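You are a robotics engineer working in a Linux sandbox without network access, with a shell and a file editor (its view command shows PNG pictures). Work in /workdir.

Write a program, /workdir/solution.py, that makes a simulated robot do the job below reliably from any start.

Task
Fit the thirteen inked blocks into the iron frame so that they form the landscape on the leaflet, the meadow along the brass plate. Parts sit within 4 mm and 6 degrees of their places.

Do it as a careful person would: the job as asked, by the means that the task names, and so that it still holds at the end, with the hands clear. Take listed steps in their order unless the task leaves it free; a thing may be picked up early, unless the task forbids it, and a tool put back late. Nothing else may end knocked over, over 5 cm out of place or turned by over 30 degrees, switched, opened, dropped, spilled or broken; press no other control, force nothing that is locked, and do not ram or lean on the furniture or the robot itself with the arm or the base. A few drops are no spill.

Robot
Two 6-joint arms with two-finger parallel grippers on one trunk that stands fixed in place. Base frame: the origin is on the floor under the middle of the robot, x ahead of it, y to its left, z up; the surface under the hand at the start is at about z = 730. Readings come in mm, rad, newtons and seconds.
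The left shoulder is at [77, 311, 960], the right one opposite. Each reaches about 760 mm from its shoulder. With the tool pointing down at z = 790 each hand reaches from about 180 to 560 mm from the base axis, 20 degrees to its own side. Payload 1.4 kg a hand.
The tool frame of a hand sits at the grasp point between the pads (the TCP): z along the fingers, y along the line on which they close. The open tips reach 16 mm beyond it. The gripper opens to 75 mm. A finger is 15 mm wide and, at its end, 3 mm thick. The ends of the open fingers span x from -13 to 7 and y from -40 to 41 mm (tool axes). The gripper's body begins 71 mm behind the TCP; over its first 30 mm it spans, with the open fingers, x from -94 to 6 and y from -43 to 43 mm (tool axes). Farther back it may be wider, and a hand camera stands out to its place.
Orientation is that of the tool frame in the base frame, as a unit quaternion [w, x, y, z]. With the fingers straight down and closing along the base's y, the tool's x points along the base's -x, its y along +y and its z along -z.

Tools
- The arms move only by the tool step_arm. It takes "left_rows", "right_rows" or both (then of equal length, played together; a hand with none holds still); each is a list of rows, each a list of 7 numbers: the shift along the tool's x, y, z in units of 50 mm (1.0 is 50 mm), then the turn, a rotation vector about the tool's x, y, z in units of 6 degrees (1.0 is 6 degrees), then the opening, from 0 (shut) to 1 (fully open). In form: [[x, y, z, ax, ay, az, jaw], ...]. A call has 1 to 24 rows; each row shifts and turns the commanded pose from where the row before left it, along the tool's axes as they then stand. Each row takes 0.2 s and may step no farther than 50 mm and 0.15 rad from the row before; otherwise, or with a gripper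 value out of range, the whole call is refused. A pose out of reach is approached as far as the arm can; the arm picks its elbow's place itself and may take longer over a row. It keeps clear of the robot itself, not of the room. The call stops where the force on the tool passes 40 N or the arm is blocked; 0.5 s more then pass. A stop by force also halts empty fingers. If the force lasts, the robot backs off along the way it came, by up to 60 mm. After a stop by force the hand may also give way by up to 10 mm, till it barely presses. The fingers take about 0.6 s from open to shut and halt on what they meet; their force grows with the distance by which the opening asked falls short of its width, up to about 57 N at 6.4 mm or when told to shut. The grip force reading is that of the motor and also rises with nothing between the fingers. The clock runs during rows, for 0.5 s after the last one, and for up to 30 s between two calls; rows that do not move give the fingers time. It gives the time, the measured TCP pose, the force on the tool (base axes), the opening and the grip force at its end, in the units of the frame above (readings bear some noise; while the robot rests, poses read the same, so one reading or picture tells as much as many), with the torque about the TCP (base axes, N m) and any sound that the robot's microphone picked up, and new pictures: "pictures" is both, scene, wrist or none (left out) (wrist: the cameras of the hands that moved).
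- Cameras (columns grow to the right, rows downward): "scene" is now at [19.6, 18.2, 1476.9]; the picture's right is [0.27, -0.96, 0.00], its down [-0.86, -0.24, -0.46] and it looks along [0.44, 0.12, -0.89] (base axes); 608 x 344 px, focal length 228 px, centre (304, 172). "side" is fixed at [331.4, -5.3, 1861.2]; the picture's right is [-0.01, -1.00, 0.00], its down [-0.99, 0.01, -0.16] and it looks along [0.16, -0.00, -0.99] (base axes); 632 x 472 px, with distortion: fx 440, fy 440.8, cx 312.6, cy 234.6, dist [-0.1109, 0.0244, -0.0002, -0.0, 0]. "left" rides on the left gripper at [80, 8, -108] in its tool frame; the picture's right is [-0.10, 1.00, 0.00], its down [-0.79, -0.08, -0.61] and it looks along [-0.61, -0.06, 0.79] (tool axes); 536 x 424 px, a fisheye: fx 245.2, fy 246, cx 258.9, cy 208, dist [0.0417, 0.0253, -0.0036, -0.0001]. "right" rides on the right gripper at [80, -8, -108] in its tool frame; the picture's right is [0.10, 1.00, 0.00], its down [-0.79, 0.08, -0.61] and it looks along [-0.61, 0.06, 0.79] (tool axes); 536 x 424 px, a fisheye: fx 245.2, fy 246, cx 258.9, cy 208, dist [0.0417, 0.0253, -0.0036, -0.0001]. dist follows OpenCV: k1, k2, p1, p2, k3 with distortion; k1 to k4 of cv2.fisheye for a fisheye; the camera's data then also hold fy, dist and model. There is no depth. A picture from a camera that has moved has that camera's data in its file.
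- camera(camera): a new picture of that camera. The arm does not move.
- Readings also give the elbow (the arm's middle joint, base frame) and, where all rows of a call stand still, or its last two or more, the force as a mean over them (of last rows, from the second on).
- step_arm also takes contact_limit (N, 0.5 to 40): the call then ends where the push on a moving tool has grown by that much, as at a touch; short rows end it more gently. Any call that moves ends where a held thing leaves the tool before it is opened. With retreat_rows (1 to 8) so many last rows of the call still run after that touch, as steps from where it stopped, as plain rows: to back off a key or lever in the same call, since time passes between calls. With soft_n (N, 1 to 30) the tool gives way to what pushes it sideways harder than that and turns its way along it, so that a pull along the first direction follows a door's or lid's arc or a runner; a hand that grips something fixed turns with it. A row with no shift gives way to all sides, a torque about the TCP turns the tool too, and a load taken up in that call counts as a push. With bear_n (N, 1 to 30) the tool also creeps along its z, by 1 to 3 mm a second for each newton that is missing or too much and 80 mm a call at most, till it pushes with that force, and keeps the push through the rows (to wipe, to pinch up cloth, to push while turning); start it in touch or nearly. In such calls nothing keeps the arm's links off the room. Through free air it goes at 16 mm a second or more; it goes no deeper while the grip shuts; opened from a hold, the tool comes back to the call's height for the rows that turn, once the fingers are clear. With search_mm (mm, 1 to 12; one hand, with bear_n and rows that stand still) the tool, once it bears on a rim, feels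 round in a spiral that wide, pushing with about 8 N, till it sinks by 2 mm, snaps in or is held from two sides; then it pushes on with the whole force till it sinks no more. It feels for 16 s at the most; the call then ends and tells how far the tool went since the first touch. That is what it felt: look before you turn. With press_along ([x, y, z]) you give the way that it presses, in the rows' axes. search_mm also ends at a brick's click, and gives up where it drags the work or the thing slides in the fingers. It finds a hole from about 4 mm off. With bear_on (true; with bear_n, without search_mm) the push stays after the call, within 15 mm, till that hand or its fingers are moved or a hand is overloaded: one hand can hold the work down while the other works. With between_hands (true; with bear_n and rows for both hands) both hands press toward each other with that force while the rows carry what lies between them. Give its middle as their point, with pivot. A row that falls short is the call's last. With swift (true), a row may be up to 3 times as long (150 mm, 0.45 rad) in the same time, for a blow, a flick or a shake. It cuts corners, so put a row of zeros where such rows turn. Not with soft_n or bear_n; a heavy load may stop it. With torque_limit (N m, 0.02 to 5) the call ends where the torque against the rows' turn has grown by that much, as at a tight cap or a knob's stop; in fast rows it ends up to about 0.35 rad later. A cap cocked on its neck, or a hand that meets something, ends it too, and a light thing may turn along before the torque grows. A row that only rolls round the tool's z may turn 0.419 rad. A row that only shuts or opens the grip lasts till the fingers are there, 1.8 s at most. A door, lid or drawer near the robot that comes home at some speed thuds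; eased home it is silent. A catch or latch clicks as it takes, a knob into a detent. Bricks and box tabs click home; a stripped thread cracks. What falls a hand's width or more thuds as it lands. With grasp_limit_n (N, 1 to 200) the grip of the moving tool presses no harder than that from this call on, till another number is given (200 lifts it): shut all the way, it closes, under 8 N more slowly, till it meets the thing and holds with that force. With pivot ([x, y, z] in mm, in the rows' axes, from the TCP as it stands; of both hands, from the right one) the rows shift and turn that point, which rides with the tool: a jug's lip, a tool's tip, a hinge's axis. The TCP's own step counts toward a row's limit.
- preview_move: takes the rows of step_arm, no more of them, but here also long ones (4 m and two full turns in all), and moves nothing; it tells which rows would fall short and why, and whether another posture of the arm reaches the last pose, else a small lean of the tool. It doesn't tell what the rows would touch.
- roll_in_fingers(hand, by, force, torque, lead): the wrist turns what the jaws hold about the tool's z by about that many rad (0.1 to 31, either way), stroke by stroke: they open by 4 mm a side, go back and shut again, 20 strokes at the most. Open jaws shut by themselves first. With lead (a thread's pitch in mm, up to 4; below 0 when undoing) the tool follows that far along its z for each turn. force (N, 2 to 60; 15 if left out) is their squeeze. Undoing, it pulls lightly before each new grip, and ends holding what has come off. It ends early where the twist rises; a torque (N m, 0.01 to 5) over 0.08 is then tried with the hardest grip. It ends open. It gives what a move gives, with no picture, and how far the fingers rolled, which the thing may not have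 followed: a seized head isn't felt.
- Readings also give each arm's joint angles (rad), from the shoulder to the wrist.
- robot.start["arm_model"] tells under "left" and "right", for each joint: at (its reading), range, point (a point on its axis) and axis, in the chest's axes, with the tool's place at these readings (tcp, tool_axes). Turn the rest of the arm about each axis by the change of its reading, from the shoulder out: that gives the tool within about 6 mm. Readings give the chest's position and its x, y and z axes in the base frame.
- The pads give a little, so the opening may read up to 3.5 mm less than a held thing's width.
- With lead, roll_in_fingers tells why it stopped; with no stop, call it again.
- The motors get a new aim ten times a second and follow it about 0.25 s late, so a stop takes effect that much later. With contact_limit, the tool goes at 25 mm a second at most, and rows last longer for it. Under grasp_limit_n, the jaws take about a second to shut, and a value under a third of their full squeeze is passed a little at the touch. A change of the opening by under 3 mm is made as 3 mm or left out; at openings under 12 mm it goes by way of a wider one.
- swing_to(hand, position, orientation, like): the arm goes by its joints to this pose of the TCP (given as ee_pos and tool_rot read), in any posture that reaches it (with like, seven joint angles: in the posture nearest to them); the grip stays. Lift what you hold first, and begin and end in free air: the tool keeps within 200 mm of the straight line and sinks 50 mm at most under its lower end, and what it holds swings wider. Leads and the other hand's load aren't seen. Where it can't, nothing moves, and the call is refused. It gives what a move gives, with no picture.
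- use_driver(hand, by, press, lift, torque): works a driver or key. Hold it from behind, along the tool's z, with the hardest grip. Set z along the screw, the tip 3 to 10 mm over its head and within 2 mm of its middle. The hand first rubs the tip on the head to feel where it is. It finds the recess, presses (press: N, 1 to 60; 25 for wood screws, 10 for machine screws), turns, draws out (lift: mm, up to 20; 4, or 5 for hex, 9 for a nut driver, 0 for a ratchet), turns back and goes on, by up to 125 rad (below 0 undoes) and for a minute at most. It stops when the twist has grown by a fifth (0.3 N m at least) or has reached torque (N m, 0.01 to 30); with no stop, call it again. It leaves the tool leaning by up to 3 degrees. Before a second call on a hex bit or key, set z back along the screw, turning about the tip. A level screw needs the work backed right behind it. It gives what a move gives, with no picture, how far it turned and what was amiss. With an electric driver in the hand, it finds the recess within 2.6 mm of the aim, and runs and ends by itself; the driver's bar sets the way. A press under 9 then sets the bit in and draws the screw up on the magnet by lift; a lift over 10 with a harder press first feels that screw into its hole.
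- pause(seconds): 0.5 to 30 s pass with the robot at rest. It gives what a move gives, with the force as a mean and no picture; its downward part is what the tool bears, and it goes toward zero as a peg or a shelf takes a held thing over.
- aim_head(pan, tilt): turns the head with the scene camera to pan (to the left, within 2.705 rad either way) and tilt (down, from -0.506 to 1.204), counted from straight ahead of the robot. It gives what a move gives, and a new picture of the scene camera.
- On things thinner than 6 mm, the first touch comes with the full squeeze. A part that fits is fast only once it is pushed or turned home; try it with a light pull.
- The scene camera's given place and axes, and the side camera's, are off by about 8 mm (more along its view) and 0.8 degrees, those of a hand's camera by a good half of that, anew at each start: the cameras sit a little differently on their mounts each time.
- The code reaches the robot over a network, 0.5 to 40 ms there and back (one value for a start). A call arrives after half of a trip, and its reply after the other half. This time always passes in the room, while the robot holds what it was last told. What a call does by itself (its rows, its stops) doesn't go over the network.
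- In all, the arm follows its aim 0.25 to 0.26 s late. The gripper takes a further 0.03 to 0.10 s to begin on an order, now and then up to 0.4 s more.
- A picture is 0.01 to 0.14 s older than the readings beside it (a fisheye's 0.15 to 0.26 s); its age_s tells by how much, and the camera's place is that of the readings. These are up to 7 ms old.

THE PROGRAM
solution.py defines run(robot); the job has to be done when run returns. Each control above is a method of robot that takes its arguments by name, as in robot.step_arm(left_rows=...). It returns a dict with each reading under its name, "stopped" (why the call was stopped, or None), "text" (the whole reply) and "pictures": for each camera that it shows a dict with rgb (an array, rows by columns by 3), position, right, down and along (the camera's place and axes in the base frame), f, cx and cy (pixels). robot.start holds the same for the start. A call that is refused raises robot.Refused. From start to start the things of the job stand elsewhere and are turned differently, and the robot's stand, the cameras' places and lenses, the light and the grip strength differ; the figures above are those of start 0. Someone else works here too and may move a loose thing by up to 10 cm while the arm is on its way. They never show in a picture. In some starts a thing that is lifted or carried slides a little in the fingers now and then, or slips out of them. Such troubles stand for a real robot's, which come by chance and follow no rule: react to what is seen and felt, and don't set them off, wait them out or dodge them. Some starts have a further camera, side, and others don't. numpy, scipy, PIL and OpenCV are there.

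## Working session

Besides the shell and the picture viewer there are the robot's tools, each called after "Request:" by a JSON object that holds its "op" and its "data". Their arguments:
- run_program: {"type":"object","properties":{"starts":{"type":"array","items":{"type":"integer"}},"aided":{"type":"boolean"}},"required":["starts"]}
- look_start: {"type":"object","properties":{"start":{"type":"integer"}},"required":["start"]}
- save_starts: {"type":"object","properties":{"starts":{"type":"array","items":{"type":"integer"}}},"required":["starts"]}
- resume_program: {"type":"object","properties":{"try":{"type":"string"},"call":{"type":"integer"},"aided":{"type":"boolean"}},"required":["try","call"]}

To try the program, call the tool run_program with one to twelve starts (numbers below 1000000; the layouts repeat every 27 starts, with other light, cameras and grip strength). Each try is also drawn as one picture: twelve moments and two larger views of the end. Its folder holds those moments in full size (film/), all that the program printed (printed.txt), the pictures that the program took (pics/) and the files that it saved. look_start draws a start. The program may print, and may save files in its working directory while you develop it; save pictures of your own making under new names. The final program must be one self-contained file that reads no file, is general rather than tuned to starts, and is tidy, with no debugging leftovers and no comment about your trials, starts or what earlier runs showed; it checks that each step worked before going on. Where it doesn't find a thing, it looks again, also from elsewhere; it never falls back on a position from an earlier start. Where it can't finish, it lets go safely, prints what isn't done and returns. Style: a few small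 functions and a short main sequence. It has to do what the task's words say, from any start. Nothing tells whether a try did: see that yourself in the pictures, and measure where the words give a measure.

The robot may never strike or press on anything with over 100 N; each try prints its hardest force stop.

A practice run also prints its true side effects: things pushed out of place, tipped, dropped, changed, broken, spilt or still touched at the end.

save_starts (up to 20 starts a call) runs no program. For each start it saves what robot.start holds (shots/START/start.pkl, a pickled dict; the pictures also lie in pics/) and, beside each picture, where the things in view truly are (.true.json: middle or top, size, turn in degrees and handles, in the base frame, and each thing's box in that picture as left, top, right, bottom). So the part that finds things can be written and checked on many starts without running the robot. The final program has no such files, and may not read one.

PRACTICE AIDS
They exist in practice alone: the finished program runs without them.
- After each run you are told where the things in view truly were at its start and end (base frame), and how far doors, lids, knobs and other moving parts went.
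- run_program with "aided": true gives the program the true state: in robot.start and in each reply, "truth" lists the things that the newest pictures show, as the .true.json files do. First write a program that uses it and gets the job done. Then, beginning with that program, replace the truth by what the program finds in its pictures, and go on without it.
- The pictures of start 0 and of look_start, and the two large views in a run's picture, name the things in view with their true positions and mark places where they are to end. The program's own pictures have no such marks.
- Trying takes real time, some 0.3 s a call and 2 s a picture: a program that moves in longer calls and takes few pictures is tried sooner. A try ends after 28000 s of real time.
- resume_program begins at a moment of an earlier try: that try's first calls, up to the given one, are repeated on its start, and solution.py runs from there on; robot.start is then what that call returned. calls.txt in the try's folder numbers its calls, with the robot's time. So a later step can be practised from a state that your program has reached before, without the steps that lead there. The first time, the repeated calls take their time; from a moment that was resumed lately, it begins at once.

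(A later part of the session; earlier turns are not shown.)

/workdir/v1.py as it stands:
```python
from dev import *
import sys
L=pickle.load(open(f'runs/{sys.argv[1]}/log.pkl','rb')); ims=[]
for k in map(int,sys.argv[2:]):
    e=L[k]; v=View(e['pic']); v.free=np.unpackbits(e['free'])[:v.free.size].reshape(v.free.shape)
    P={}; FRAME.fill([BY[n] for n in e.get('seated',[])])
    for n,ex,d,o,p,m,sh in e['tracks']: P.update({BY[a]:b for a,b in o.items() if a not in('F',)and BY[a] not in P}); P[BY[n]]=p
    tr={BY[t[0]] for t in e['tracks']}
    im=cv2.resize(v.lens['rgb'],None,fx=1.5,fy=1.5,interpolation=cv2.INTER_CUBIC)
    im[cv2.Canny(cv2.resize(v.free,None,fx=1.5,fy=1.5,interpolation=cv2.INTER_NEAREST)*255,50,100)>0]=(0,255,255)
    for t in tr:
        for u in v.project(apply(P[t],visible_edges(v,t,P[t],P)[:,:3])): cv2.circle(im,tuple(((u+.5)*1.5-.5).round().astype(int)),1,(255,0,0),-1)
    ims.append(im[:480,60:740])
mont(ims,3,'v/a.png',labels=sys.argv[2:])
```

Request:
{"op": "run_program", "data": {"starts": [110,114,115,118,120,123,124,126,127,129,131,133], "aided": true}}

```text
start 110: the program ran to its end; ended at 841 s after 619 calls; force stops 0; side effects: none; picture: runs/021_start110/film.png
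truly, at the start (base frame, mm): iron frame middle [472.0, 0.0, 746.0], turned -90.0 degrees; meadow block middle [268.0, -366.0, 741.0], turned -62.0 degrees; mountain block middle [367.0, -169.0, 748.0], turned 119.0 degrees; sky block middle [620.0, 119.0, 749.0], turned -87.0 degrees; meadow block middle [557.0, -250.0, 749.0], turned 42.0 degrees; mountain block middle [422.0, 168.0, 749.0], turned -92.0 degrees; sky block middle [690.0, -262.0, 749.0], turned -119.0 degrees; meadow block middle [426.0, -293.0, 749.0], turned 19.0 degrees; mountain block middle [582.0, 360.0, 749.0], turned 22.0 degrees; sky block middle [523.0, -360.0, 749.0], turned -30.0 degrees; meadow block middle [389.0, 346.0, 749.0], turned 36.0 degrees; mountain block middle [605.0, 267.0, 749.0], turned -124.0 degrees; sun block middle [282.0, 77.0, 741.0], turned -109.0 degrees; sky block middle [644.0, 8.0, 749.0], turned 150.0 degrees; yellow t-shirt middle [531.0, 497.0, 763.0], its own corners (two of the hem, then the upper outer ends) [[578.0, 480.0, 731.0], [513.0, 485.0, 731.0], [446.0, 480.0, 731.0], [595.0, 535.0, 731.0]], the middle of its top edge [488.0, 494.0, 770.0], 18% lying open
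truly, at the end (base frame, mm): iron frame middle [472.0, -1.0, 746.0], turned -90.0 degrees; meadow block middle [422.0, 68.0, 754.0], turned -90.0 degrees; mountain block middle [473.0, 69.0, 754.0], turned -90.0 degrees; sky block middle [515.0, 68.0, 754.0], turned -89.0 degrees; meadow block middle [422.0, 23.0, 754.0], turned -90.0 degrees; mountain block middle [472.0, 23.0, 754.0], turned -90.0 degrees; sky block middle [510.0, 23.0, 754.0], turned -90.0 degrees; meadow block middle [419.0, -21.0, 754.0], turned -90.0 degrees; mountain block middle [464.0, -21.0, 754.0], turned -90.0 degrees; sky block middle [510.0, -21.0, 754.0], turned -90.0 degrees; meadow block middle [419.0, -66.0, 754.0], turned -90.0 degrees; mountain block middle [461.0, -66.0, 754.0], turned -90.0 degrees; sun block middle [491.0, -66.0, 754.0], turned -90.0 degrees; sky block middle [529.0, -66.0, 754.0], turned -90.0 degrees; yellow t-shirt middle [531.0, 497.0, 763.0], its own corners (two of the hem, then the upper outer ends) [[578.0, 480.0, 731.0], [513.0, 485.0, 731.0], [446.0, 480.0, 731.0], [595.0, 535.0, 731.0]], the middle of its top edge [488.0, 494.0, 770.0], 18% lying open
Setback: the meadow block 4 has moved.
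Setback: the left arm stopped: stopped in row 5 (left hand): the held thing left the tool; the commanded pose is now the measured one.
Setback: the right arm stopped: stopped in row 5 (right hand): the held thing left the tool; the commanded pose is now the measured one.
Setback: the right arm stopped: stopped in row 6 (right hand): the held thing left the tool; the commanded pose is now the measured one.
All thirteen blocks lie in the frame.
real 890 165

start 114: the program ran to its end; ended at 704 s after 537 calls; force stops 0; side effects: none; picture: runs/021_start114/film.png
truly, at the start (base frame, mm): iron frame middle [472.0, -50.0, 746.0], turned -90.0 degrees; meadow block middle [422.0, -394.0, 749.0], turned -6.0 degrees; mountain block middle [422.0, -218.0, 749.0], turned -94.0 degrees; sky block middle [623.0, -88.0, 749.0], turned -90.0 degrees; meadow block middle [612.0, -285.0, 749.0], turned 117.0 degrees; mountain block middle [422.0, 118.0, 749.0], turned -92.0 degrees; sky block middle [633.0, -441.0, 747.0], turned -52.0 degrees; meadow block middle [313.0, -355.0, 741.0], turned -1.0 degrees; mountain block middle [638.0, 241.0, 749.0], turned -30.0 degrees; sky block middle [528.0, -394.0, 749.0], turned -89.0 degrees; meadow block middle [420.0, 251.0, 749.0], turned -43.0 degrees; mountain block middle [528.0, 206.0, 749.0], turned -95.0 degrees; sun block middle [289.0, 23.0, 741.0], turned 177.0 degrees; sky block middle [564.0, -202.0, 749.0], turned -129.0 degrees; yellow t-shirt middle [531.0, 447.0, 763.0], its own corners (two of the hem, then the upper outer ends) [[578.0, 431.0, 731.0], [513.0, 435.0, 731.0], [446.0, 430.0, 731.0], [595.0, 486.0, 731.0]], the middle of its top edge [487.0, 444.0, 770.0], 18% lying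 open; gray project board middle [540.0, -50.0, 734.0], turned -90.0 degrees
truly, at the end (base frame, mm): iron frame middle [472.0, -50.0, 746.0], turned -90.0 degrees; meadow block middle [422.0, 19.0, 754.0], turned -90.0 degrees; mountain block middle [474.0, 18.0, 754.0], turned -90.0 degrees; sky block middle [516.0, 20.0, 754.0], turned -90.0 degrees; meadow block middle [422.0, -27.0, 754.0], turned -90.0 degrees; mountain block middle [472.0, -27.0, 754.0], turned -90.0 degrees; sky block middle [510.0, -27.0, 754.0], turned -90.0 degrees; meadow block middle [419.0, -71.0, 754.0], turned -90.0 degrees; mountain block middle [464.0, -71.0, 754.0], turned -90.0 degrees; sky block middle [511.0, -71.0, 754.0], turned -90.0 degrees; meadow block middle [419.0, -116.0, 754.0], turned -90.0 degrees; mountain block middle [461.0, -116.0, 754.0], turned -90.0 degrees; sun block middle [491.0, -116.0, 754.0], turned -90.0 degrees; sky block middle [528.0, -116.0, 754.0], turned -90.0 degrees; yellow t-shirt middle [531.0, 447.0, 763.0], its own corners (two of the hem, then the upper outer ends) [[578.0, 431.0, 731.0], [513.0, 435.0, 731.0], [446.0, 430.0, 731.0], [595.0, 486.0, 731.0]], the middle of its top edge [487.0, 444.0, 770.0], 18% lying open
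All thirteen blocks lie in the frame.
real 768 147

start 115: the program ran to its end; ended at 774 s after 565 calls; force stops 0; side effects: none; picture: runs/021_start115/film.png
truly, at the start (base frame, mm): iron frame middle [522.0, 50.0, 746.0], turned -90.0 degrees; meadow block middle [472.0, -294.0, 749.0], turned -6.0 degrees; mountain block middle [337.0, -139.0, 741.0], turned 98.0 degrees; sky block middle [670.0, 100.0, 749.0], turned -99.0 degrees; meadow block middle [576.0, -175.0, 749.0], turned 93.0 degrees; mountain block middle [472.0, 218.0, 749.0], turned -92.0 degrees; sky block middle [674.0, -295.0, 749.0], turned -48.0 degrees; meadow block middle [462.0, -164.0, 749.0], turned -78.0 degrees; mountain block middle [578.0, 394.0, 749.0], turned -95.0 degrees; sky block middle [578.0, -294.0, 749.0], turned -89.0 degrees; meadow block middle [472.0, 394.0, 749.0], turned -178.0 degrees; mountain block middle [578.0, 306.0, 749.0], turned -95.0 degrees; sun block middle [472.0, 306.0, 749.0], turned -85.0 degrees; sky block middle [701.0, -69.0, 749.0], turned 164.0 degrees; yellow t-shirt middle [581.0, 547.0, 763.0], its own corners (two of the hem, then the upper outer ends) [[628.0, 530.0, 731.0], [563.0, 535.0, 731.0], [496.0, 530.0, 731.0], [645.0, 585.0, 731.0]], the middle of its top edge [538.0, 544.0, 770.0], 18% lying open
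truly, at the end (base frame, mm): iron frame middle [522.0, 49.0, 746.0], turned -90.0 degrees; meadow block middle [472.0, 119.0, 754.0], turned -90.0 degrees; mountain block middle [524.0, 118.0, 754.0], turned -90.0 degrees; sky block middle [564.0, 119.0, 754.0], turned -90.0 degrees; meadow block middle [472.0, 74.0, 754.0], turned -90.0 degrees; mountain block middle [521.0, 73.0, 754.0], turned -90.0 degrees; sky block middle [560.0, 72.0, 754.0], turned -90.0 degrees; meadow block middle [469.0, 29.0, 754.0], turned -90.0 degrees; mountain block middle [514.0, 29.0, 754.0], turned -90.0 degrees; sky block middle [560.0, 29.0, 754.0], turned -90.0 degrees; meadow block middle [469.0, -16.0, 754.0], turned -90.0 degrees; mountain block middle [511.0, -16.0, 754.0], turned -90.0 degrees; sun block middle [541.0, -16.0, 754.0], turned -90.0 degrees; sky block middle [579.0, -16.0, 754.0], turned -90.0 degrees; yellow t-shirt middle [581.0, 547.0, 763.0], its own corners (two of the hem, then the upper outer ends) [[628.0, 530.0, 731.0], [563.0, 535.0, 731.0], [496.0, 530.0, 731.0], [645.0, 585.0, 731.0]], the middle of its top edge [538.0, 544.0, 770.0], 18% lying open
Setback: the meadow block 3 is not where it was.
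All thirteen blocks lie in the frame.
real 825 153

start 118: the program ran to its end; ended at 1001 s after 739 calls; force stops 0; side effects: none; picture: runs/021_start118/film.png
truly, at the start (base frame, mm): iron frame middle [472.0, 0.0, 746.0], turned -90.0 degrees; meadow block middle [292.0, -244.0, 741.0], turned -93.0 degrees; mountain block middle [422.0, -168.0, 749.0], turned -94.0 degrees; sky block middle [609.0, 164.0, 749.0], turned 137.0 degrees; meadow block middle [652.0, -360.0, 749.0], turned 95.0 degrees; mountain block middle [422.0, 168.0, 749.0], turned -92.0 degrees; sky block middle [569.0, -256.0, 749.0], turned 96.0 degrees; meadow block middle [317.0, -358.0, 741.0], turned 54.0 degrees; mountain block middle [528.0, 344.0, 749.0], turned -95.0 degrees; sky block middle [531.0, -380.0, 749.0], turned -41.0 degrees; meadow block middle [277.0, 332.0, 741.0], turned -174.0 degrees; mountain block middle [528.0, 256.0, 749.0], turned -95.0 degrees; sun block middle [422.0, 256.0, 749.0], turned -85.0 degrees; sky block middle [605.0, 53.0, 749.0], turned -139.0 degrees; gray project board middle [540.0, 0.0, 734.0], turned -90.0 degrees
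truly, at the end (base frame, mm): iron frame middle [472.0, -1.0, 746.0], turned -90.0 degrees; meadow block middle [422.0, 68.0, 754.0], turned -90.0 degrees; mountain block middle [474.0, 68.0, 754.0], turned -90.0 degrees; sky block middle [515.0, 68.0, 754.0], turned -90.0 degrees; meadow block middle [422.0, 22.0, 754.0], turned -90.0 degrees; mountain block middle [472.0, 22.0, 754.0], turned -90.0 degrees; sky block middle [510.0, 22.0, 754.0], turned -90.0 degrees; meadow block middle [419.0, -21.0, 754.0], turned -90.0 degrees; mountain block middle [464.0, -21.0, 754.0], turned -90.0 degrees; sky block middle [511.0, -21.0, 754.0], turned -90.0 degrees; meadow block middle [419.0, -67.0, 754.0], turned -90.0 degrees; mountain block middle [461.0, -67.0, 754.0], turned -90.0 degrees; sun block middle [492.0, -67.0, 754.0], turned -90.0 degrees; sky block middle [529.0, -67.0, 754.0], turned -90.0 degrees; yellow t-shirt middle [531.0, 497.0, 763.0], its own corners (two of the hem, then the upper outer ends) [[578.0, 480.0, 731.0], [513.0, 485.0, 731.0], [446.0, 480.0, 731.0], [595.0, 535.0, 731.0]], the middle of its top edge [488.0, 494.0, 770.0], 18% lying open
Setback: the sun block 4 has moved.
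Setback: the sky block 3 does not lie flat in its place.
Setback: the sky block 3 does not lie flat in its place.
Setback: the sky block 3 does not lie flat in its place.
Setback: the sky block 3 does not lie flat in its place.
Setback: the sky block 3 does not lie flat in its place.
Setback: the sky block 3 sits badly in the fingers.
Setback: the right arm stopped: stopped in row 5 (right hand): the held thing left the tool; the commanded pose is now the measured one.
All thirteen blocks lie in the frame.
real 1092 202

start 120: the program ran to its end; ended at 820 s after 605 calls; force stops 0; side effects: none; picture: runs/021_start120/film.png
truly, at the start (base frame, mm): iron frame middle [472.0, 50.0, 746.0], turned -90.0 degrees; meadow block middle [414.0, -335.0, 748.0], turned -112.0 degrees; mountain block middle [369.0, -133.0, 747.0], turned 1.0 degrees; sky block middle [654.0, 103.0, 749.0], turned -40.0 degrees; meadow block middle [569.0, -205.0, 749.0], turned 110.0 degrees; mountain block middle [422.0, 218.0, 749.0], turned -92.0 degrees; sky block middle [683.0, -226.0, 749.0], turned -51.0 degrees; meadow block middle [299.0, -283.0, 741.0], turned -137.0 degrees; mountain block middle [528.0, 394.0, 749.0], turned -95.0 degrees; sky block middle [580.0, -334.0, 748.0], turned 121.0 degrees; meadow block middle [375.0, 410.0, 749.0], turned 160.0 degrees; mountain block middle [528.0, 306.0, 749.0], turned -95.0 degrees; sun block middle [422.0, 306.0, 749.0], turned -85.0 degrees; sky block middle [579.0, -126.0, 749.0], turned 90.0 degrees; gray project board middle [540.0, 50.0, 734.0], turned -90.0 degrees
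truly, at the end (base frame, mm): iron frame middle [472.0, 49.0, 746.0], turned -90.0 degrees; meadow block middle [422.0, 118.0, 754.0], turned -90.0 degrees; mountain block middle [473.0, 119.0, 754.0], turned -90.0 degrees; sky block middle [515.0, 119.0, 754.0], turned -91.0 degrees; meadow block middle [422.0, 73.0, 754.0], turned -90.0 degrees; mountain block middle [472.0, 73.0, 754.0], turned -90.0 degrees; sky block middle [510.0, 72.0, 754.0], turned -90.0 degrees; meadow block middle [419.0, 29.0, 754.0], turned -90.0 degrees; mountain block middle [464.0, 29.0, 754.0], turned -90.0 degrees; sky block middle [510.0, 29.0, 754.0], turned -90.0 degrees; meadow block middle [419.0, -16.0, 754.0], turned -90.0 degrees; mountain block middle [461.0, -16.0, 754.0], turned -90.0 degrees; sun block middle [491.0, -16.0, 754.0], turned -90.0 degrees; sky block middle [529.0, -16.0, 754.0], turned -90.0 degrees; yellow t-shirt middle [531.0, 547.0, 763.0], its own corners (two of the hem, then the upper outer ends) [[578.0, 530.0, 731.0], [513.0, 535.0, 731.0], [446.0, 530.0, 731.0], [595.0, 585.0, 731.0]], the middle of its top edge [488.0, 544.0, 770.0], 18% lying open
All thirteen blocks lie in the frame.
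real 883 165

start 123: the program ran to its end; ended at 974 s after 703 calls; force stops 0; side effects: none; picture: runs/021_start123/film.png
truly, at the start (base frame, mm): iron frame middle [421.0, -3.0, 746.0], turned 179.0 degrees; meadow block middle [311.0, -214.0, 741.0], turned 1.0 degrees; mountain block middle [472.0, -168.0, 749.0], turned -94.0 degrees; sky block middle [635.0, -86.0, 749.0], turned -104.0 degrees; meadow block middle [579.0, -222.0, 749.0], turned 71.0 degrees; mountain block middle [361.0, 223.0, 741.0], turned 18.0 degrees; sky block middle [691.0, -374.0, 749.0], turned 71.0 degrees; meadow block middle [320.0, -296.0, 741.0], turned 113.0 degrees; mountain block middle [578.0, 344.0, 749.0], turned -95.0 degrees; sky block middle [578.0, -359.0, 749.0], turned -23.0 degrees; meadow block middle [332.0, 362.0, 741.0], turned 95.0 degrees; mountain block middle [578.0, 256.0, 749.0], turned -95.0 degrees; sun block middle [472.0, 256.0, 749.0], turned -85.0 degrees; sky block middle [699.0, -205.0, 749.0], turned 106.0 degrees; gray project board middle [590.0, 0.0, 734.0], turned -90.0 degrees
truly, at the end (base frame, mm): iron frame middle [420.0, -2.0, 746.0], turned 180.0 degrees; meadow block middle [488.0, 47.0, 759.0], turned 180.0 degrees; mountain block middle [488.0, -4.0, 759.0], turned 179.0 degrees; sky block middle [489.0, -44.0, 759.0], turned 179.0 degrees; meadow block middle [443.0, 47.0, 755.0], turned 180.0 degrees; mountain block middle [442.0, -2.0, 755.0], turned 180.0 degrees; sky block middle [442.0, -40.0, 755.0], turned 180.0 degrees; meadow block middle [399.0, 50.0, 752.0], turned 180.0 degrees; mountain block middle [399.0, 6.0, 752.0], turned 180.0 degrees; sky block middle [399.0, -41.0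, 752.0], turned 180.0 degrees; meadow block middle [354.0, 50.0, 749.0], turned 180.0 degrees; mountain block middle [354.0, 9.0, 749.0], turned 180.0 degrees; sun block middle [354.0, -22.0, 749.0], turned 180.0 degrees; sky block middle [354.0, -59.0, 749.0], turned 180.0 degrees; yellow t-shirt middle [581.0, 497.0, 763.0], its own corners (two of the hem, then the upper outer ends) [[628.0, 480.0, 731.0], [563.0, 485.0, 731.0], [496.0, 480.0, 731.0], [645.0, 535.0, 731.0]], the middle of its top edge [538.0, 494.0, 770.0], 18% lying open
Setback: the mountain block 1 does not go in.
Setback: the mountain block 1 does not go in.
Setback: the mountain block 1 does not go in.
All thirteen blocks lie in the frame.
real 1073 187

start 124: the program ran to its end; ended at 782 s after 566 calls; force stops 0; side effects: none; picture: runs/021_start124/film.png
truly, at the start (base frame, mm): iron frame middle [489.0, 7.0, 746.0], turned 89.0 degrees; meadow block middle [385.0, -358.0, 749.0], turned 95.0 degrees; mountain block middle [309.0, -205.0, 741.0], turned 57.0 degrees; sky block middle [669.0, -79.0, 749.0], turned -2.0 degrees; meadow block middle [628.0, -242.0, 749.0], turned -41.0 degrees; mountain block middle [422.0, 168.0, 749.0], turned -92.0 degrees; sky block middle [679.0, -374.0, 749.0], turned 145.0 degrees; meadow block middle [422.0, -256.0, 749.0], turned -4.0 degrees; mountain block middle [628.0, 337.0, 749.0], turned -72.0 degrees; sky block middle [520.0, -253.0, 749.0], turned 127.0 degrees; meadow block middle [396.0, 360.0, 749.0], turned 156.0 degrees; mountain block middle [528.0, 256.0, 749.0], turned -95.0 degrees; sun block middle [422.0, 256.0, 749.0], turned -85.0 degrees; sky block middle [533.0, -150.0, 749.0], turned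 49.0 degrees; yellow t-shirt middle [531.0, 497.0, 763.0], its own corners (two of the hem, then the upper outer ends) [[578.0, 480.0, 731.0], [513.0, 485.0, 731.0], [446.0, 480.0, 731.0], [595.0, 535.0, 731.0]], the middle of its top edge [488.0, 494.0, 770.0], 18% lying open; gray project board middle [540.0, 0.0, 734.0], turned -90.0 degrees
truly, at the end (base frame, mm): iron frame middle [489.0, 7.0, 746.0], turned 89.0 degrees; meadow block middle [538.0, -62.0, 754.0], turned 89.0 degrees; mountain block middle [487.0, -61.0, 754.0], turned 89.0 degrees; sky block middle [446.0, -61.0, 754.0], turned 89.0 degrees; meadow block middle [539.0, -17.0, 754.0], turned 89.0 degrees; mountain block middle [489.0, -16.0, 754.0], turned 89.0 degrees; sky block middle [450.0, -15.0, 754.0], turned 89.0 degrees; meadow block middle [542.0, 27.0, 754.0], turned 89.0 degrees; mountain block middle [498.0, 27.0, 754.0], turned 89.0 degrees; sky block middle [451.0, 28.0, 754.0], turned 89.0 degrees; meadow block middle [543.0, 72.0, 754.0], turned 89.0 degrees; mountain block middle [501.0, 73.0, 754.0], turned 89.0 degrees; sun block middle [471.0, 73.0, 754.0], turned 89.0 degrees; sky block middle [433.0, 74.0, 754.0], turned 89.0 degrees; yellow t-shirt middle [531.0, 497.0, 763.0], its own corners (two of the hem, then the upper outer ends) [[578.0, 480.0, 731.0], [513.0, 485.0, 731.0], [446.0, 480.0, 731.0], [595.0, 535.0, 731.0]], the middle of its top edge [488.0, 494.0, 770.0], 18% lying open
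Setback: the sky block 4 has moved.
All thirteen blocks lie in the frame.
real 860 157

start 126: the program ran to its end; ended at 801 s after 604 calls; force stops 0; side effects: none; picture: runs/021_start126/film.png
truly, at the start (base frame, mm): iron frame middle [425.0, 106.0, 746.0], turned 170.0 degrees; meadow block middle [494.0, -250.0, 749.0], turned -39.0 degrees; mountain block middle [298.0, -62.0, 741.0], turned 77.0 degrees; sky block middle [528.0, 268.0, 749.0], turned -92.0 degrees; meadow block middle [528.0, -156.0, 749.0], turned 6.0 degrees; mountain block middle [232.0, 232.0, 741.0], turned 136.0 degrees; sky block middle [713.0, -204.0, 747.0], turned -167.0 degrees; meadow block middle [422.0, -156.0, 749.0], turned -4.0 degrees; mountain block middle [539.0, 461.0, 749.0], turned -80.0 degrees; sky block middle [602.0, -262.0, 749.0], turned 110.0 degrees; meadow block middle [265.0, 388.0, 741.0], turned 171.0 degrees; mountain block middle [528.0, 356.0, 749.0], turned -95.0 degrees; sun block middle [422.0, 356.0, 749.0], turned -85.0 degrees; sky block middle [649.0, -6.0, 749.0], turned 130.0 degrees; gray project board middle [540.0, 100.0, 734.0], turned -90.0 degrees
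truly, at the end (base frame, mm): iron frame middle [425.0, 107.0, 746.0], turned 170.0 degrees; meadow block middle [503.0, 143.0, 754.0], turned 170.0 degrees; mountain block middle [493.0, 92.0, 754.0], turned 170.0 degrees; sky block middle [487.0, 53.0, 754.0], turned 170.0 degrees; meadow block middle [458.0, 151.0, 754.0], turned 170.0 degrees; mountain block middle [449.0, 103.0, 754.0], turned 170.0 degrees; sky block middle [441.0, 65.0, 754.0], turned 170.0 degrees; meadow block middle [414.0, 162.0, 754.0], turned 170.0 degrees; mountain block middle [406.0, 118.0, 754.0], turned 170.0 degrees; sky block middle [398.0, 72.0, 754.0], turned 170.0 degrees; meadow block middle [369.0, 169.0, 754.0], turned 170.0 degrees; mountain block middle [362.0, 129.0, 754.0], turned 170.0 degrees; sun block middle [357.0, 99.0, 754.0], turned 170.0 degrees; sky block middle [350.0, 62.0, 754.0], turned 170.0 degrees; yellow t-shirt middle [531.0, 597.0, 763.0], its own corners (two of the hem, then the upper outer ends) [[578.0, 581.0, 731.0], [513.0, 585.0, 731.0], [446.0, 580.0, 731.0], [595.0, 636.0, 731.0]], the middle of its top edge [487.0, 594.0, 770.0], 18% lying open
Setback: the left arm stopped: stopped in row 5 (left hand): the held thing left the tool; the commanded pose is now the measured one.
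Setback: the left arm stopped: stopped in row 12 (left hand): the held thing left the tool; the commanded pose is now the measured one.
All thirteen blocks lie in the frame.
real 861 161

start 127: the program ran to its end; ended at 862 s after 628 calls; force stops 0; side effects: none; picture: runs/021_start127/film.png
truly, at the start (base frame, mm): iron frame middle [522.0, 50.0, 746.0], turned -90.0 degrees; meadow block middle [299.0, -207.0, 741.0], turned -99.0 degrees; mountain block middle [472.0, -118.0, 749.0], turned -94.0 degrees; sky block middle [697.0, 268.0, 749.0], turned 86.0 degrees; meadow block middle [645.0, -191.0, 749.0], turned 92.0 degrees; mountain block middle [349.0, 181.0, 741.0], turned -2.0 degrees; sky block middle [724.0, -278.0, 749.0], turned -117.0 degrees; meadow block middle [478.0, -242.0, 749.0], turned -39.0 degrees; mountain block middle [681.0, 357.0, 749.0], turned 80.0 degrees; sky block middle [579.0, -338.0, 747.0], turned -72.0 degrees; meadow block middle [427.0, 404.0, 749.0], turned -136.0 degrees; mountain block middle [578.0, 306.0, 749.0], turned -95.0 degrees; sun block middle [472.0, 306.0, 749.0], turned -85.0 degrees; sky block middle [578.0, -118.0, 749.0], turned 178.0 degrees; yellow t-shirt middle [581.0, 547.0, 763.0], its own corners (two of the hem, then the upper outer ends) [[628.0, 530.0, 731.0], [563.0, 535.0, 731.0], [496.0, 530.0, 731.0], [645.0, 585.0, 731.0]], the middle of its top edge [538.0, 544.0, 770.0], 18% lying open
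truly, at the end (base frame, mm): iron frame middle [522.0, 49.0, 746.0], turned -90.0 degrees; meadow block middle [472.0, 119.0, 754.0], turned -90.0 degrees; mountain block middle [524.0, 119.0, 754.0], turned -90.0 degrees; sky block middle [565.0, 118.0, 754.0], turned -90.0 degrees; meadow block middle [472.0, 73.0, 754.0], turned -90.0 degrees; mountain block middle [522.0, 73.0, 754.0], turned -90.0 degrees; sky block middle [560.0, 72.0, 754.0], turned -90.0 degrees; meadow block middle [469.0, 29.0, 754.0], turned -90.0 degrees; mountain block middle [514.0, 29.0, 754.0], turned -90.0 degrees; sky block middle [561.0, 29.0, 754.0], turned -90.0 degrees; meadow block middle [469.0, -16.0, 754.0], turned -90.0 degrees; mountain block middle [511.0, -16.0, 754.0], turned -90.0 degrees; sun block middle [541.0, -16.0, 754.0], turned -90.0 degrees; sky block middle [579.0, -16.0, 754.0], turned -90.0 degrees; yellow t-shirt middle [581.0, 547.0, 763.0], its own corners (two of the hem, then the upper outer ends) [[628.0, 530.0, 731.0], [563.0, 535.0, 731.0], [496.0, 530.0, 731.0], [645.0, 585.0, 731.0]], the middle of its top edge [538.0, 544.0, 770.0], 18% lying open
Setback: the meadow block 3 has moved.
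Setback: the meadow block 3 has moved.
Setback: the meadow block 2 is not where it was.
Setback: the right arm stopped: stopped in row 5 (right hand): the held thing left the tool; the commanded pose is now the measured one.
All thirteen blocks lie in the frame.
real 910 171

start 129: the program ran to its end; ended at 745 s after 555 calls; force stops 0; side effects: none; picture: runs/021_start129/film.png
truly, at the start (base frame, mm): iron frame middle [472.0, 100.0, 746.0], turned -90.0 degrees; meadow block middle [398.0, -267.0, 749.0], turned -5.0 degrees; mountain block middle [422.0, -68.0, 749.0], turned -94.0 degrees; sky block middle [625.0, 117.0, 749.0], turned 93.0 degrees; meadow block middle [501.0, -203.0, 749.0], turned 139.0 degrees; mountain block middle [422.0, 268.0, 749.0], turned -92.0 degrees; sky block middle [647.0, -130.0, 749.0], turned 87.0 degrees; meadow block middle [422.0, -156.0, 749.0], turned -4.0 degrees; mountain block middle [528.0, 444.0, 749.0], turned -95.0 degrees; sky block middle [628.0, -261.0, 749.0], turned -119.0 degrees; meadow block middle [370.0, 427.0, 748.0], turned -167.0 degrees; mountain block middle [528.0, 356.0, 749.0], turned -95.0 degrees; sun block middle [422.0, 356.0, 749.0], turned -85.0 degrees; sky block middle [522.0, -87.0, 749.0], turned 86.0 degrees; gray project board middle [540.0, 100.0, 734.0], turned -90.0 degrees
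truly, at the end (base frame, mm): iron frame middle [472.0, 99.0, 746.0], turned -90.0 degrees; meadow block middle [422.0, 169.0, 754.0], turned -90.0 degrees; mountain block middle [474.0, 168.0, 754.0], turned -90.0 degrees; sky block middle [515.0, 168.0, 754.0], turned -90.0 degrees; meadow block middle [422.0, 123.0, 754.0], turned -90.0 degrees; mountain block middle [471.0, 123.0, 754.0], turned -90.0 degrees; sky block middle [510.0, 122.0, 754.0], turned -90.0 degrees; meadow block middle [419.0, 79.0, 754.0], turned -90.0 degrees; mountain block middle [464.0, 79.0, 754.0], turned -90.0 degrees; sky block middle [510.0, 79.0, 754.0], turned -90.0 degrees; meadow block middle [419.0, 34.0, 754.0], turned -90.0 degrees; mountain block middle [461.0, 34.0, 754.0], turned -90.0 degrees; sun block middle [491.0, 34.0, 754.0], turned -90.0 degrees; sky block middle [529.0, 34.0, 754.0], turned -90.0 degrees; yellow t-shirt middle [531.0, 597.0, 763.0], its own corners (two of the hem, then the upper outer ends) [[578.0, 580.0, 731.0], [513.0, 585.0, 731.0], [446.0, 580.0, 731.0], [595.0, 635.0, 731.0]], the middle of its top edge [488.0, 594.0, 770.0], 18% lying open
All thirteen blocks lie in the frame.
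real 808 153

start 131: the program ran to its end; ended at 845 s after 600 calls; force stops 0; side effects: none; picture: runs/021_start131/film.png
truly, at the start (base frame, mm): iron frame middle [432.0, 97.0, 746.0], turned 1.0 degrees; meadow block middle [294.0, -139.0, 741.0], turned 12.0 degrees; mountain block middle [422.0, -68.0, 749.0], turned -94.0 degrees; sky block middle [605.0, 10.0, 749.0], turned 24.0 degrees; meadow block middle [528.0, -156.0, 749.0], turned 6.0 degrees; mountain block middle [422.0, 268.0, 749.0], turned -92.0 degrees; sky block middle [668.0, -238.0, 749.0], turned 102.0 degrees; meadow block middle [435.0, -253.0, 749.0], turned -173.0 degrees; mountain block middle [539.0, 453.0, 749.0], turned -52.0 degrees; sky block middle [528.0, -244.0, 749.0], turned -89.0 degrees; meadow block middle [298.0, 398.0, 741.0], turned 145.0 degrees; mountain block middle [528.0, 356.0, 749.0], turned -95.0 degrees; sun block middle [422.0, 356.0, 749.0], turned -85.0 degrees; sky block middle [613.0, -119.0, 749.0], turned 83.0 degrees; gray project board middle [540.0, 100.0, 734.0], turned -90.0 degrees
truly, at the end (base frame, mm): iron frame middle [433.0, 96.0, 746.0], turned 1.0 degrees; meadow block middle [365.0, 45.0, 754.0], turned 1.0 degrees; mountain block middle [364.0, 96.0, 754.0], turned 1.0 degrees; sky block middle [363.0, 138.0, 754.0], turned 1.0 degrees; meadow block middle [411.0, 46.0, 754.0], turned 1.0 degrees; mountain block middle [409.0, 96.0, 754.0], turned 1.0 degrees; sky block middle [409.0, 134.0, 754.0], turned 1.0 degrees; meadow block middle [454.0, 44.0, 754.0], turned 1.0 degrees; mountain block middle [453.0, 89.0, 754.0], turned 1.0 degrees; sky block middle [452.0, 135.0, 754.0], turned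 1.0 degrees; meadow block middle [499.0, 45.0, 754.0], turned 1.0 degrees; mountain block middle [499.0, 87.0, 754.0], turned 1.0 degrees; sun block middle [498.0, 117.0, 754.0], turned 1.0 degrees; sky block middle [497.0, 155.0, 754.0], turned 1.0 degrees; yellow t-shirt middle [531.0, 597.0, 763.0], its own corners (two of the hem, then the upper outer ends) [[578.0, 580.0, 731.0], [513.0, 585.0, 731.0], [446.0, 580.0, 731.0], [595.0, 635.0, 731.0]], the middle of its top edge [488.0, 594.0, 770.0], 18% lying open
Setback: the mountain block 4 is not where it was.
Setback: the left arm stopped: stopped in row 5 (left hand): the held thing left the tool; the commanded pose is now the measured one.
All thirteen blocks lie in the frame.
real 912 161

start 133: the program ran to its end; ended at 828 s after 601 calls; force stops 0; side effects: none; picture: runs/021_start133/film.png
truly, at the start (base frame, mm): iron frame middle [403.0, 47.0, 746.0], turned -1.0 degrees; meadow block middle [290.0, -270.0, 741.0], turned -119.0 degrees; mountain block middle [422.0, -168.0, 749.0], turned -94.0 degrees; sky block middle [633.0, -92.0, 749.0], turned 85.0 degrees; meadow block middle [528.0, -256.0, 749.0], turned 6.0 degrees; mountain block middle [321.0, 192.0, 741.0], turned -110.0 degrees; sky block middle [693.0, -284.0, 749.0], turned 117.0 degrees; meadow block middle [417.0, -289.0, 749.0], turned 62.0 degrees; mountain block middle [624.0, 345.0, 749.0], turned 123.0 degrees; sky block middle [575.0, -383.0, 749.0], turned 150.0 degrees; meadow block middle [422.0, 344.0, 749.0], turned -178.0 degrees; mountain block middle [528.0, 256.0, 749.0], turned -95.0 degrees; sun block middle [422.0, 256.0, 749.0], turned -85.0 degrees; sky block middle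 [644.0, 99.0, 749.0], turned 16.0 degrees; yellow t-shirt middle [531.0, 497.0, 763.0], its own corners (two of the hem, then the upper outer ends) [[578.0, 480.0, 731.0], [513.0, 485.0, 731.0], [446.0, 480.0, 731.0], [595.0, 535.0, 731.0]], the middle of its top edge [488.0, 494.0, 770.0], 18% lying open; gray project board middle [540.0, 0.0, 734.0], turned -90.0 degrees
truly, at the end (base frame, mm): iron frame middle [404.0, 46.0, 746.0], turned -1.0 degrees; meadow block middle [335.0, -3.0, 754.0], turned -1.0 degrees; mountain block middle [335.0, 49.0, 754.0], turned -1.0 degrees; sky block middle [334.0, 90.0, 754.0], turned 1.0 degrees; meadow block middle [380.0, -3.0, 754.0], turned -1.0 degrees; mountain block middle [380.0, 47.0, 754.0], turned -1.0 degrees; sky block middle [381.0, 85.0, 754.0], turned -1.0 degrees; meadow block middle [423.0, -6.0, 754.0], turned -1.0 degrees; mountain block middle [424.0, 38.0, 754.0], turned -1.0 degrees; sky block middle [424.0, 85.0, 754.0], turned -1.0 degrees; meadow block middle [469.0, -7.0, 754.0], turned -1.0 degrees; mountain block middle [469.0, 35.0, 754.0], turned -1.0 degrees; sun block middle [469.0, 65.0, 754.0], turned -1.0 degrees; sky block middle [470.0, 103.0, 754.0], turned -1.0 degrees; yellow t-shirt middle [531.0, 497.0, 762.0], its own corners (two of the hem, then the upper outer ends) [[578.0, 480.0, 731.0], [513.0, 485.0, 731.0], [446.0, 480.0, 731.0], [595.0, 535.0, 731.0]], the middle of its top edge [487.0, 494.0, 770.0], 19% lying open
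Setback: the meadow block 2 has moved.
Setback: the fingers missed the mountain block 3.
Setback: the right arm stopped: stopped in row 6 (right hand): the held thing left the tool; the commanded pose is now the measured one.
All thirteen blocks lie in the frame.
real 950 165
```

```bash
cd /workdir; awk '/^DONE S3/{f=1} f{print} /^DONE S2/{exit}' runs/021_start118/notes.txt | cut -c1-125 | head -64
```

```text
DONE S3 0 [-0.6  0.4  0.3  0.   0. ] 67
plan sky block 3 right True 15.00 [ 522.7 -371.   759.7]
down [-1.9  1.4 -1.4]
picked -1.40
    track 131 S2 0.94 0.58 [ 2.2 -0.5  0.9 -0.   0.6  0.2]
    track 131 F 0.86 0.76 [ 5.6 11.4 -1.7  0.5 -0.3 -0.8] TRUE [-12.3  -5.2  41.3   1.    1. ]
    track 132 S2 0.96 0.60 [-0.  -0.3  0.3 -0.1  0.2  0.2]
    track 132 F 0.86 0.72 [ 3.6  3.8  0.6  0.1  0.  -0.5] TRUE [-12.2   2.8  28.3   1.    0. ]
near [-11.3   0.8  29.7  -0.1   0.6   0.6] 5.00
mid [-6.   2.6 16.1 -0.  -0.2 -0.1]
early [-5.1 -4.5 19.   1.1  2.1  0.6]
low [-5.6 -2.3 12.3  1.   2.2  0.5]
    track 133 S2 0.94 0.58 [-0.1 -0.   0.1 -3.9  0.4 -0.2]
    track 133 F 0.88 0.69 [ -5.2 -11.9  -1.4  -0.3  -0.1   0.7] TRUE [-0.1 11.8 13.3  3.  -1. ]
seen [ 0.8 10.2 14.  -1.7  2.6 -0. ]
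    track 134 S2 0.97 0.60 [ 0.  -0.  -0.   0.3  0.1 -0.1]
    track 134 F 0.88 0.70 [-3.3 -6.1 -0.3 -0.3  0.   0.3] TRUE [-0.2  5.8 11.3  4.   0. ]
seen [  0.6   3.3  11.6   3.    2.4   0.2]
    track 135 F 0.86 0.75 [-2.  -0.2  3.3  0.2  0.2  0.2] TRUE [-0.2  4.8  6.3 11.   0. ]
    track 135 S2 0.71 1.00 [-0.2 -3.8  6.3 -6.8 -2.4  3.8]
after [-0.2 -3.8  6.3 -6.8 -2.4  3.8] 0.71 10.35
SETBACK the sky block 3 does not lie flat in its place
RUB [-0.2 -3.8  6.3 -6.8 -2.4  3.8]
    track 136 S2 0.74 0.88 [ 5.4  5.2  1.7 -5.   2.   3.5]
    track 137 S2 0.59 0.88 [ 10.8   2.2   2.2   0.2   0.4   0.3]
    track 137 S2 0.78 0.83 [ 12.2  13.5   5.5   0.6   1.8   0.5]
    track 138 F 0.82 0.87 [ 8.2 14.9  2.2  0.1  0.3 -0.8] TRUE [-1.2  5.8  6.3 11.   0. ]
    track 138 S2 0.94 1.00 [ 0.8  1.6  9.3  9.7  0.4  0.2]
after [ 0.8  1.6  9.3  9.7  0.4  0.2] 0.94 14.41
SETBACK the sky block 3 does not lie flat in its place
    track 139 F 0.86 0.86 [ -9.5 -16.7   0.3  -0.3  -0.2   1.2] TRUE [-1.2  5.8  6.3 11.   0. ]
plan sky block 3 right True 20.00 [514.  -21.2 773.1]
    track 140 S2 0.93 1.00 [-11.7 -14.4   0.1   1.1  -0.2   0.3]
    track 141 S2 0.94 1.00 [ 0.  -0.5 -0.3  0.  -0.1 -0.1]
    track 142 S2 0.94 1.00 [-0.   0.1 -0.8  0.1 -0.2 -0.2]
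down [ 0.9 -0.2 -0.8]
picked -1.40
    track 143 S2 0.93 0.57 [-0.2  0.3  0.2 -0.3 -0.4 -0. ]
    track 143 F 0.88 0.73 [ 0.7 -0.3 -0.7 -0.2  0.2 -0.3] TRUE [-9.3  1.8 41.3  0.   1. ]
    track 144 S2 0.94 0.55 [-0.1 -0.4  0.4 -0.2  0.2  0.4]
    track 144 F 0.88 0.72 [-1.   2.2 -0.3  0.7  0.  -0.1] TRUE [-7.2  3.8 29.3  0.   0. ]
near [-5.9  1.3 30.3 -0.7  0.1  0.5] 4.96
mid [-5.7  6.1 16.7  0.1  0.1 -0.1]
early [ 1.9 -3.1 15.2  0.7  1.2 -0.1]
low [ 1.8  1.4  9.7  1.3  1.1 -0.1]
    track 145 S2 0.98 0.57 [-0.1 -0.5  0.2  1.6  0.  -0. ]
    track 145 F 0.90 0.67 [ 0.5 -1.9 -2.8 -0.3  0.   0. ] TRUE [-0.2  3.8 10.3  4.   0. ]
seen [ 0.5  1.3 10.9  3.7  1.  -0. ]
    track 146 F 0.86 0.75 [-0.5  0.6  2.1  0.3 -0.1  0. ] TRUE [-0.2  3.8  6.3 11.   0. ]
    track 146 S2 0.96 1.00 [ 0.2 -0.3  8.  10.  -0.2 -0. ]
after [ 0.2 -0.3  8.  10.  -0.2 -0. ] 0.96 13.24
SETBACK the sky block 3 does not lie flat in its place
RUB [ 0.2 -0.3  8.  10.  -0.2 -0. ]
    track 147 S2 0.93 0.89 [ 6.3  9.5 -1.6 -0.8  1.1  0.2]
    track 148 S2 0.93 0.83 [ 5.5  6.8 -1.2  0.3  0.4 -0.5]
    track 149 F 0.77 0.86 [ 6.3 10.4  0.8 -0.1  0.2 -0.7] TRUE [-1.1  4.8  6.3 11.  -1. ]
    track 149 S2 0.95 1.00 [ 0.7  0.5  9.2  9.4  0.4  0.1]
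after [ 0.7  0.5  9.2  9.4  0.4  0.1] 0.95 14.14
SETBACK the sky block 3 does not lie flat in its place
RUB [ 0.7  0.5  9.2  9.4  0.4  0.1]
    track 151 S2 0.93 0.82 [ 0.4 -0.3 -0.4  0.3  0.  -0.1]
    track 152 F 0.77 0.92 [-1.5 -2.7 -0.2 -0.2 -0.2  0.3] TRUE [-1.1  4.8  6.3 11.  -1. ]
    track 152 S2 0.95 1.00 [ 0.2  2.2  8.4  9.6  1.1  0.2]
after [ 0.2  2.2  8.4  9.6  1.1  0.2] 0.95 13.75
```

```bash
cd /workdir && python v1.py 021_start118 130 132 133 135 146 152; awk '/^DONE S3/{f=1} f{print} /^DONE S2/{exit}' runs/021_start118/notes.txt | cut -c1-125 | tail -n +65 | grep -v 'track.*S2'; grep -E '^DONE' runs/021_start118/notes.txt
```

```text
SETBACK the sky block 3 does not lie flat in its place
    track 153 F 0.86 0.87 [ -5.4 -11.9   0.1  -0.1  -0.3   0.3] TRUE [-1.1  4.8  6.3 11.  -1. ]
plan sky block 3 right True 15.00 [503.3 -14.  772.5]
down [-0.   1.9 -1.3]
picked -1.20
    track 157 F 0.86 0.76 [ 5.6 11.7 -0.3  0.4  0.2 -0.4] TRUE [-10.3 -10.2  41.3   2.    1. ]
    track 158 F 0.87 0.74 [ 6.4 13.8 -0.4  0.7 -0.1 -0.7] TRUE [-13.3  -6.2  28.3   1.    1. ]
near [-12.4  -7.9  29.1  -0.6   0.6   1.1] 5.26
mid [-6.8  3.4 14.6 -0.1  0.2  0.2]
early [-2.8 -5.3 19.1  1.   1.4  0.3]
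low [-2.8 -3.   7.   0.8  1.4  0.3]
    track 159 F 0.86 0.68 [-2.5 -8.2 -1.8 -0.2 -0.   0.4] TRUE [-1.   3.8 11.3 21.  -2. ]
seen [ -0.3  -8.9   4.7 -10.   -0.8  -6. ]
    track 160 F 0.82 0.57 [ -7.9 -11.2   1.1  -0.3  -0.    0.9] TRUE [  0.5  23.8  35.3  11.    4. ]
near [ 2.6 11.  25.7  0.6  0.7 -2. ] -2.26
SETBACK the sky block 3 sits badly in the fingers
aside [ 295.    0.  752.] 0.00 15.00
plan sky block 3 right True 20.00 [ 290.3    4.3  757.4]
down [ 0.5  0.7  1.4]
picked -1.40
    track 166 F 0.84 0.72 [ 2.4 -1.3 -2.3 -0.2 -0.1  0.4] TRUE [-10.2   6.8  43.3   2.    0. ]
    track 167 F 0.85 0.72 [-2.   1.3  4.   0.5  0.6 -0.2] TRUE [-5.3  3.8 27.3  0.   1. ]
near [-4.2  1.1 25.4 -0.9 -0.1  0.9] 5.03
mid [-5.9  3.8 17.2  0.1 -0.3  0.1]
early [ 2.  -3.2 17.6  1.   1.1 -0.2]
low [ 1.2 -1.3  3.7  0.9  0.8  0. ]
    track 168 F 0.87 0.66 [ 0.5 -1.  -3.7 -0.2 -0.1 -0.1] TRUE [-0.2 -0.2  8.3  3.   0. ]
seen [ 0.7 -2.3  9.   1.5  1.1  0.1]
    track 169 F 0.87 0.76 [-0.5 -0.4  1.9 -0.  -0.1  0. ] TRUE [-0.2  0.8  0.3  0.   0. ]
after [-0.2 -1.8  1.6 -1.6 -0.2  1.1] 0.86 2.69
DONE S2 6 [-0.2  0.8  0.3  0.   0. ] 240
DONE M3 0 [ 0.4  0.6  0.3  0.   0. ] 40
DONE M2 0 [-0.2  0.6  0.3  0.   0. ] 77
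DONE M1 0 [ 0.2 -0.4  0.3  0.   0. ] 62
DONE M0 0 [-0.4  0.6  0.3  0.   0. ] 63
DONE P3 0 [-0.5  1.2  0.3  0.   1. ] 31
DONE P2 0 [-0.2  0.2  0.3  0.   0. ] 37
DONE P1 0 [ 0.2  0.2  0.3  0.   0. ] 37
DONE P0 0 [-0.5  0.2  0.3  0.  -1. ] 47
DONE SUN 1 [-0.6  0.8  0.3  0.   0. ] 107
DONE S3 0 [-0.6  0.4  0.3  0.   0. ] 67
DONE S2 6 [-0.2  0.8  0.3  0.   0. ] 240
DONE S1 1 [ 0.2 -0.2  0.3  0.   0. ] 103
DONE S0 0 [-0.4  0.8  0.3  0.   0. ] 70
```

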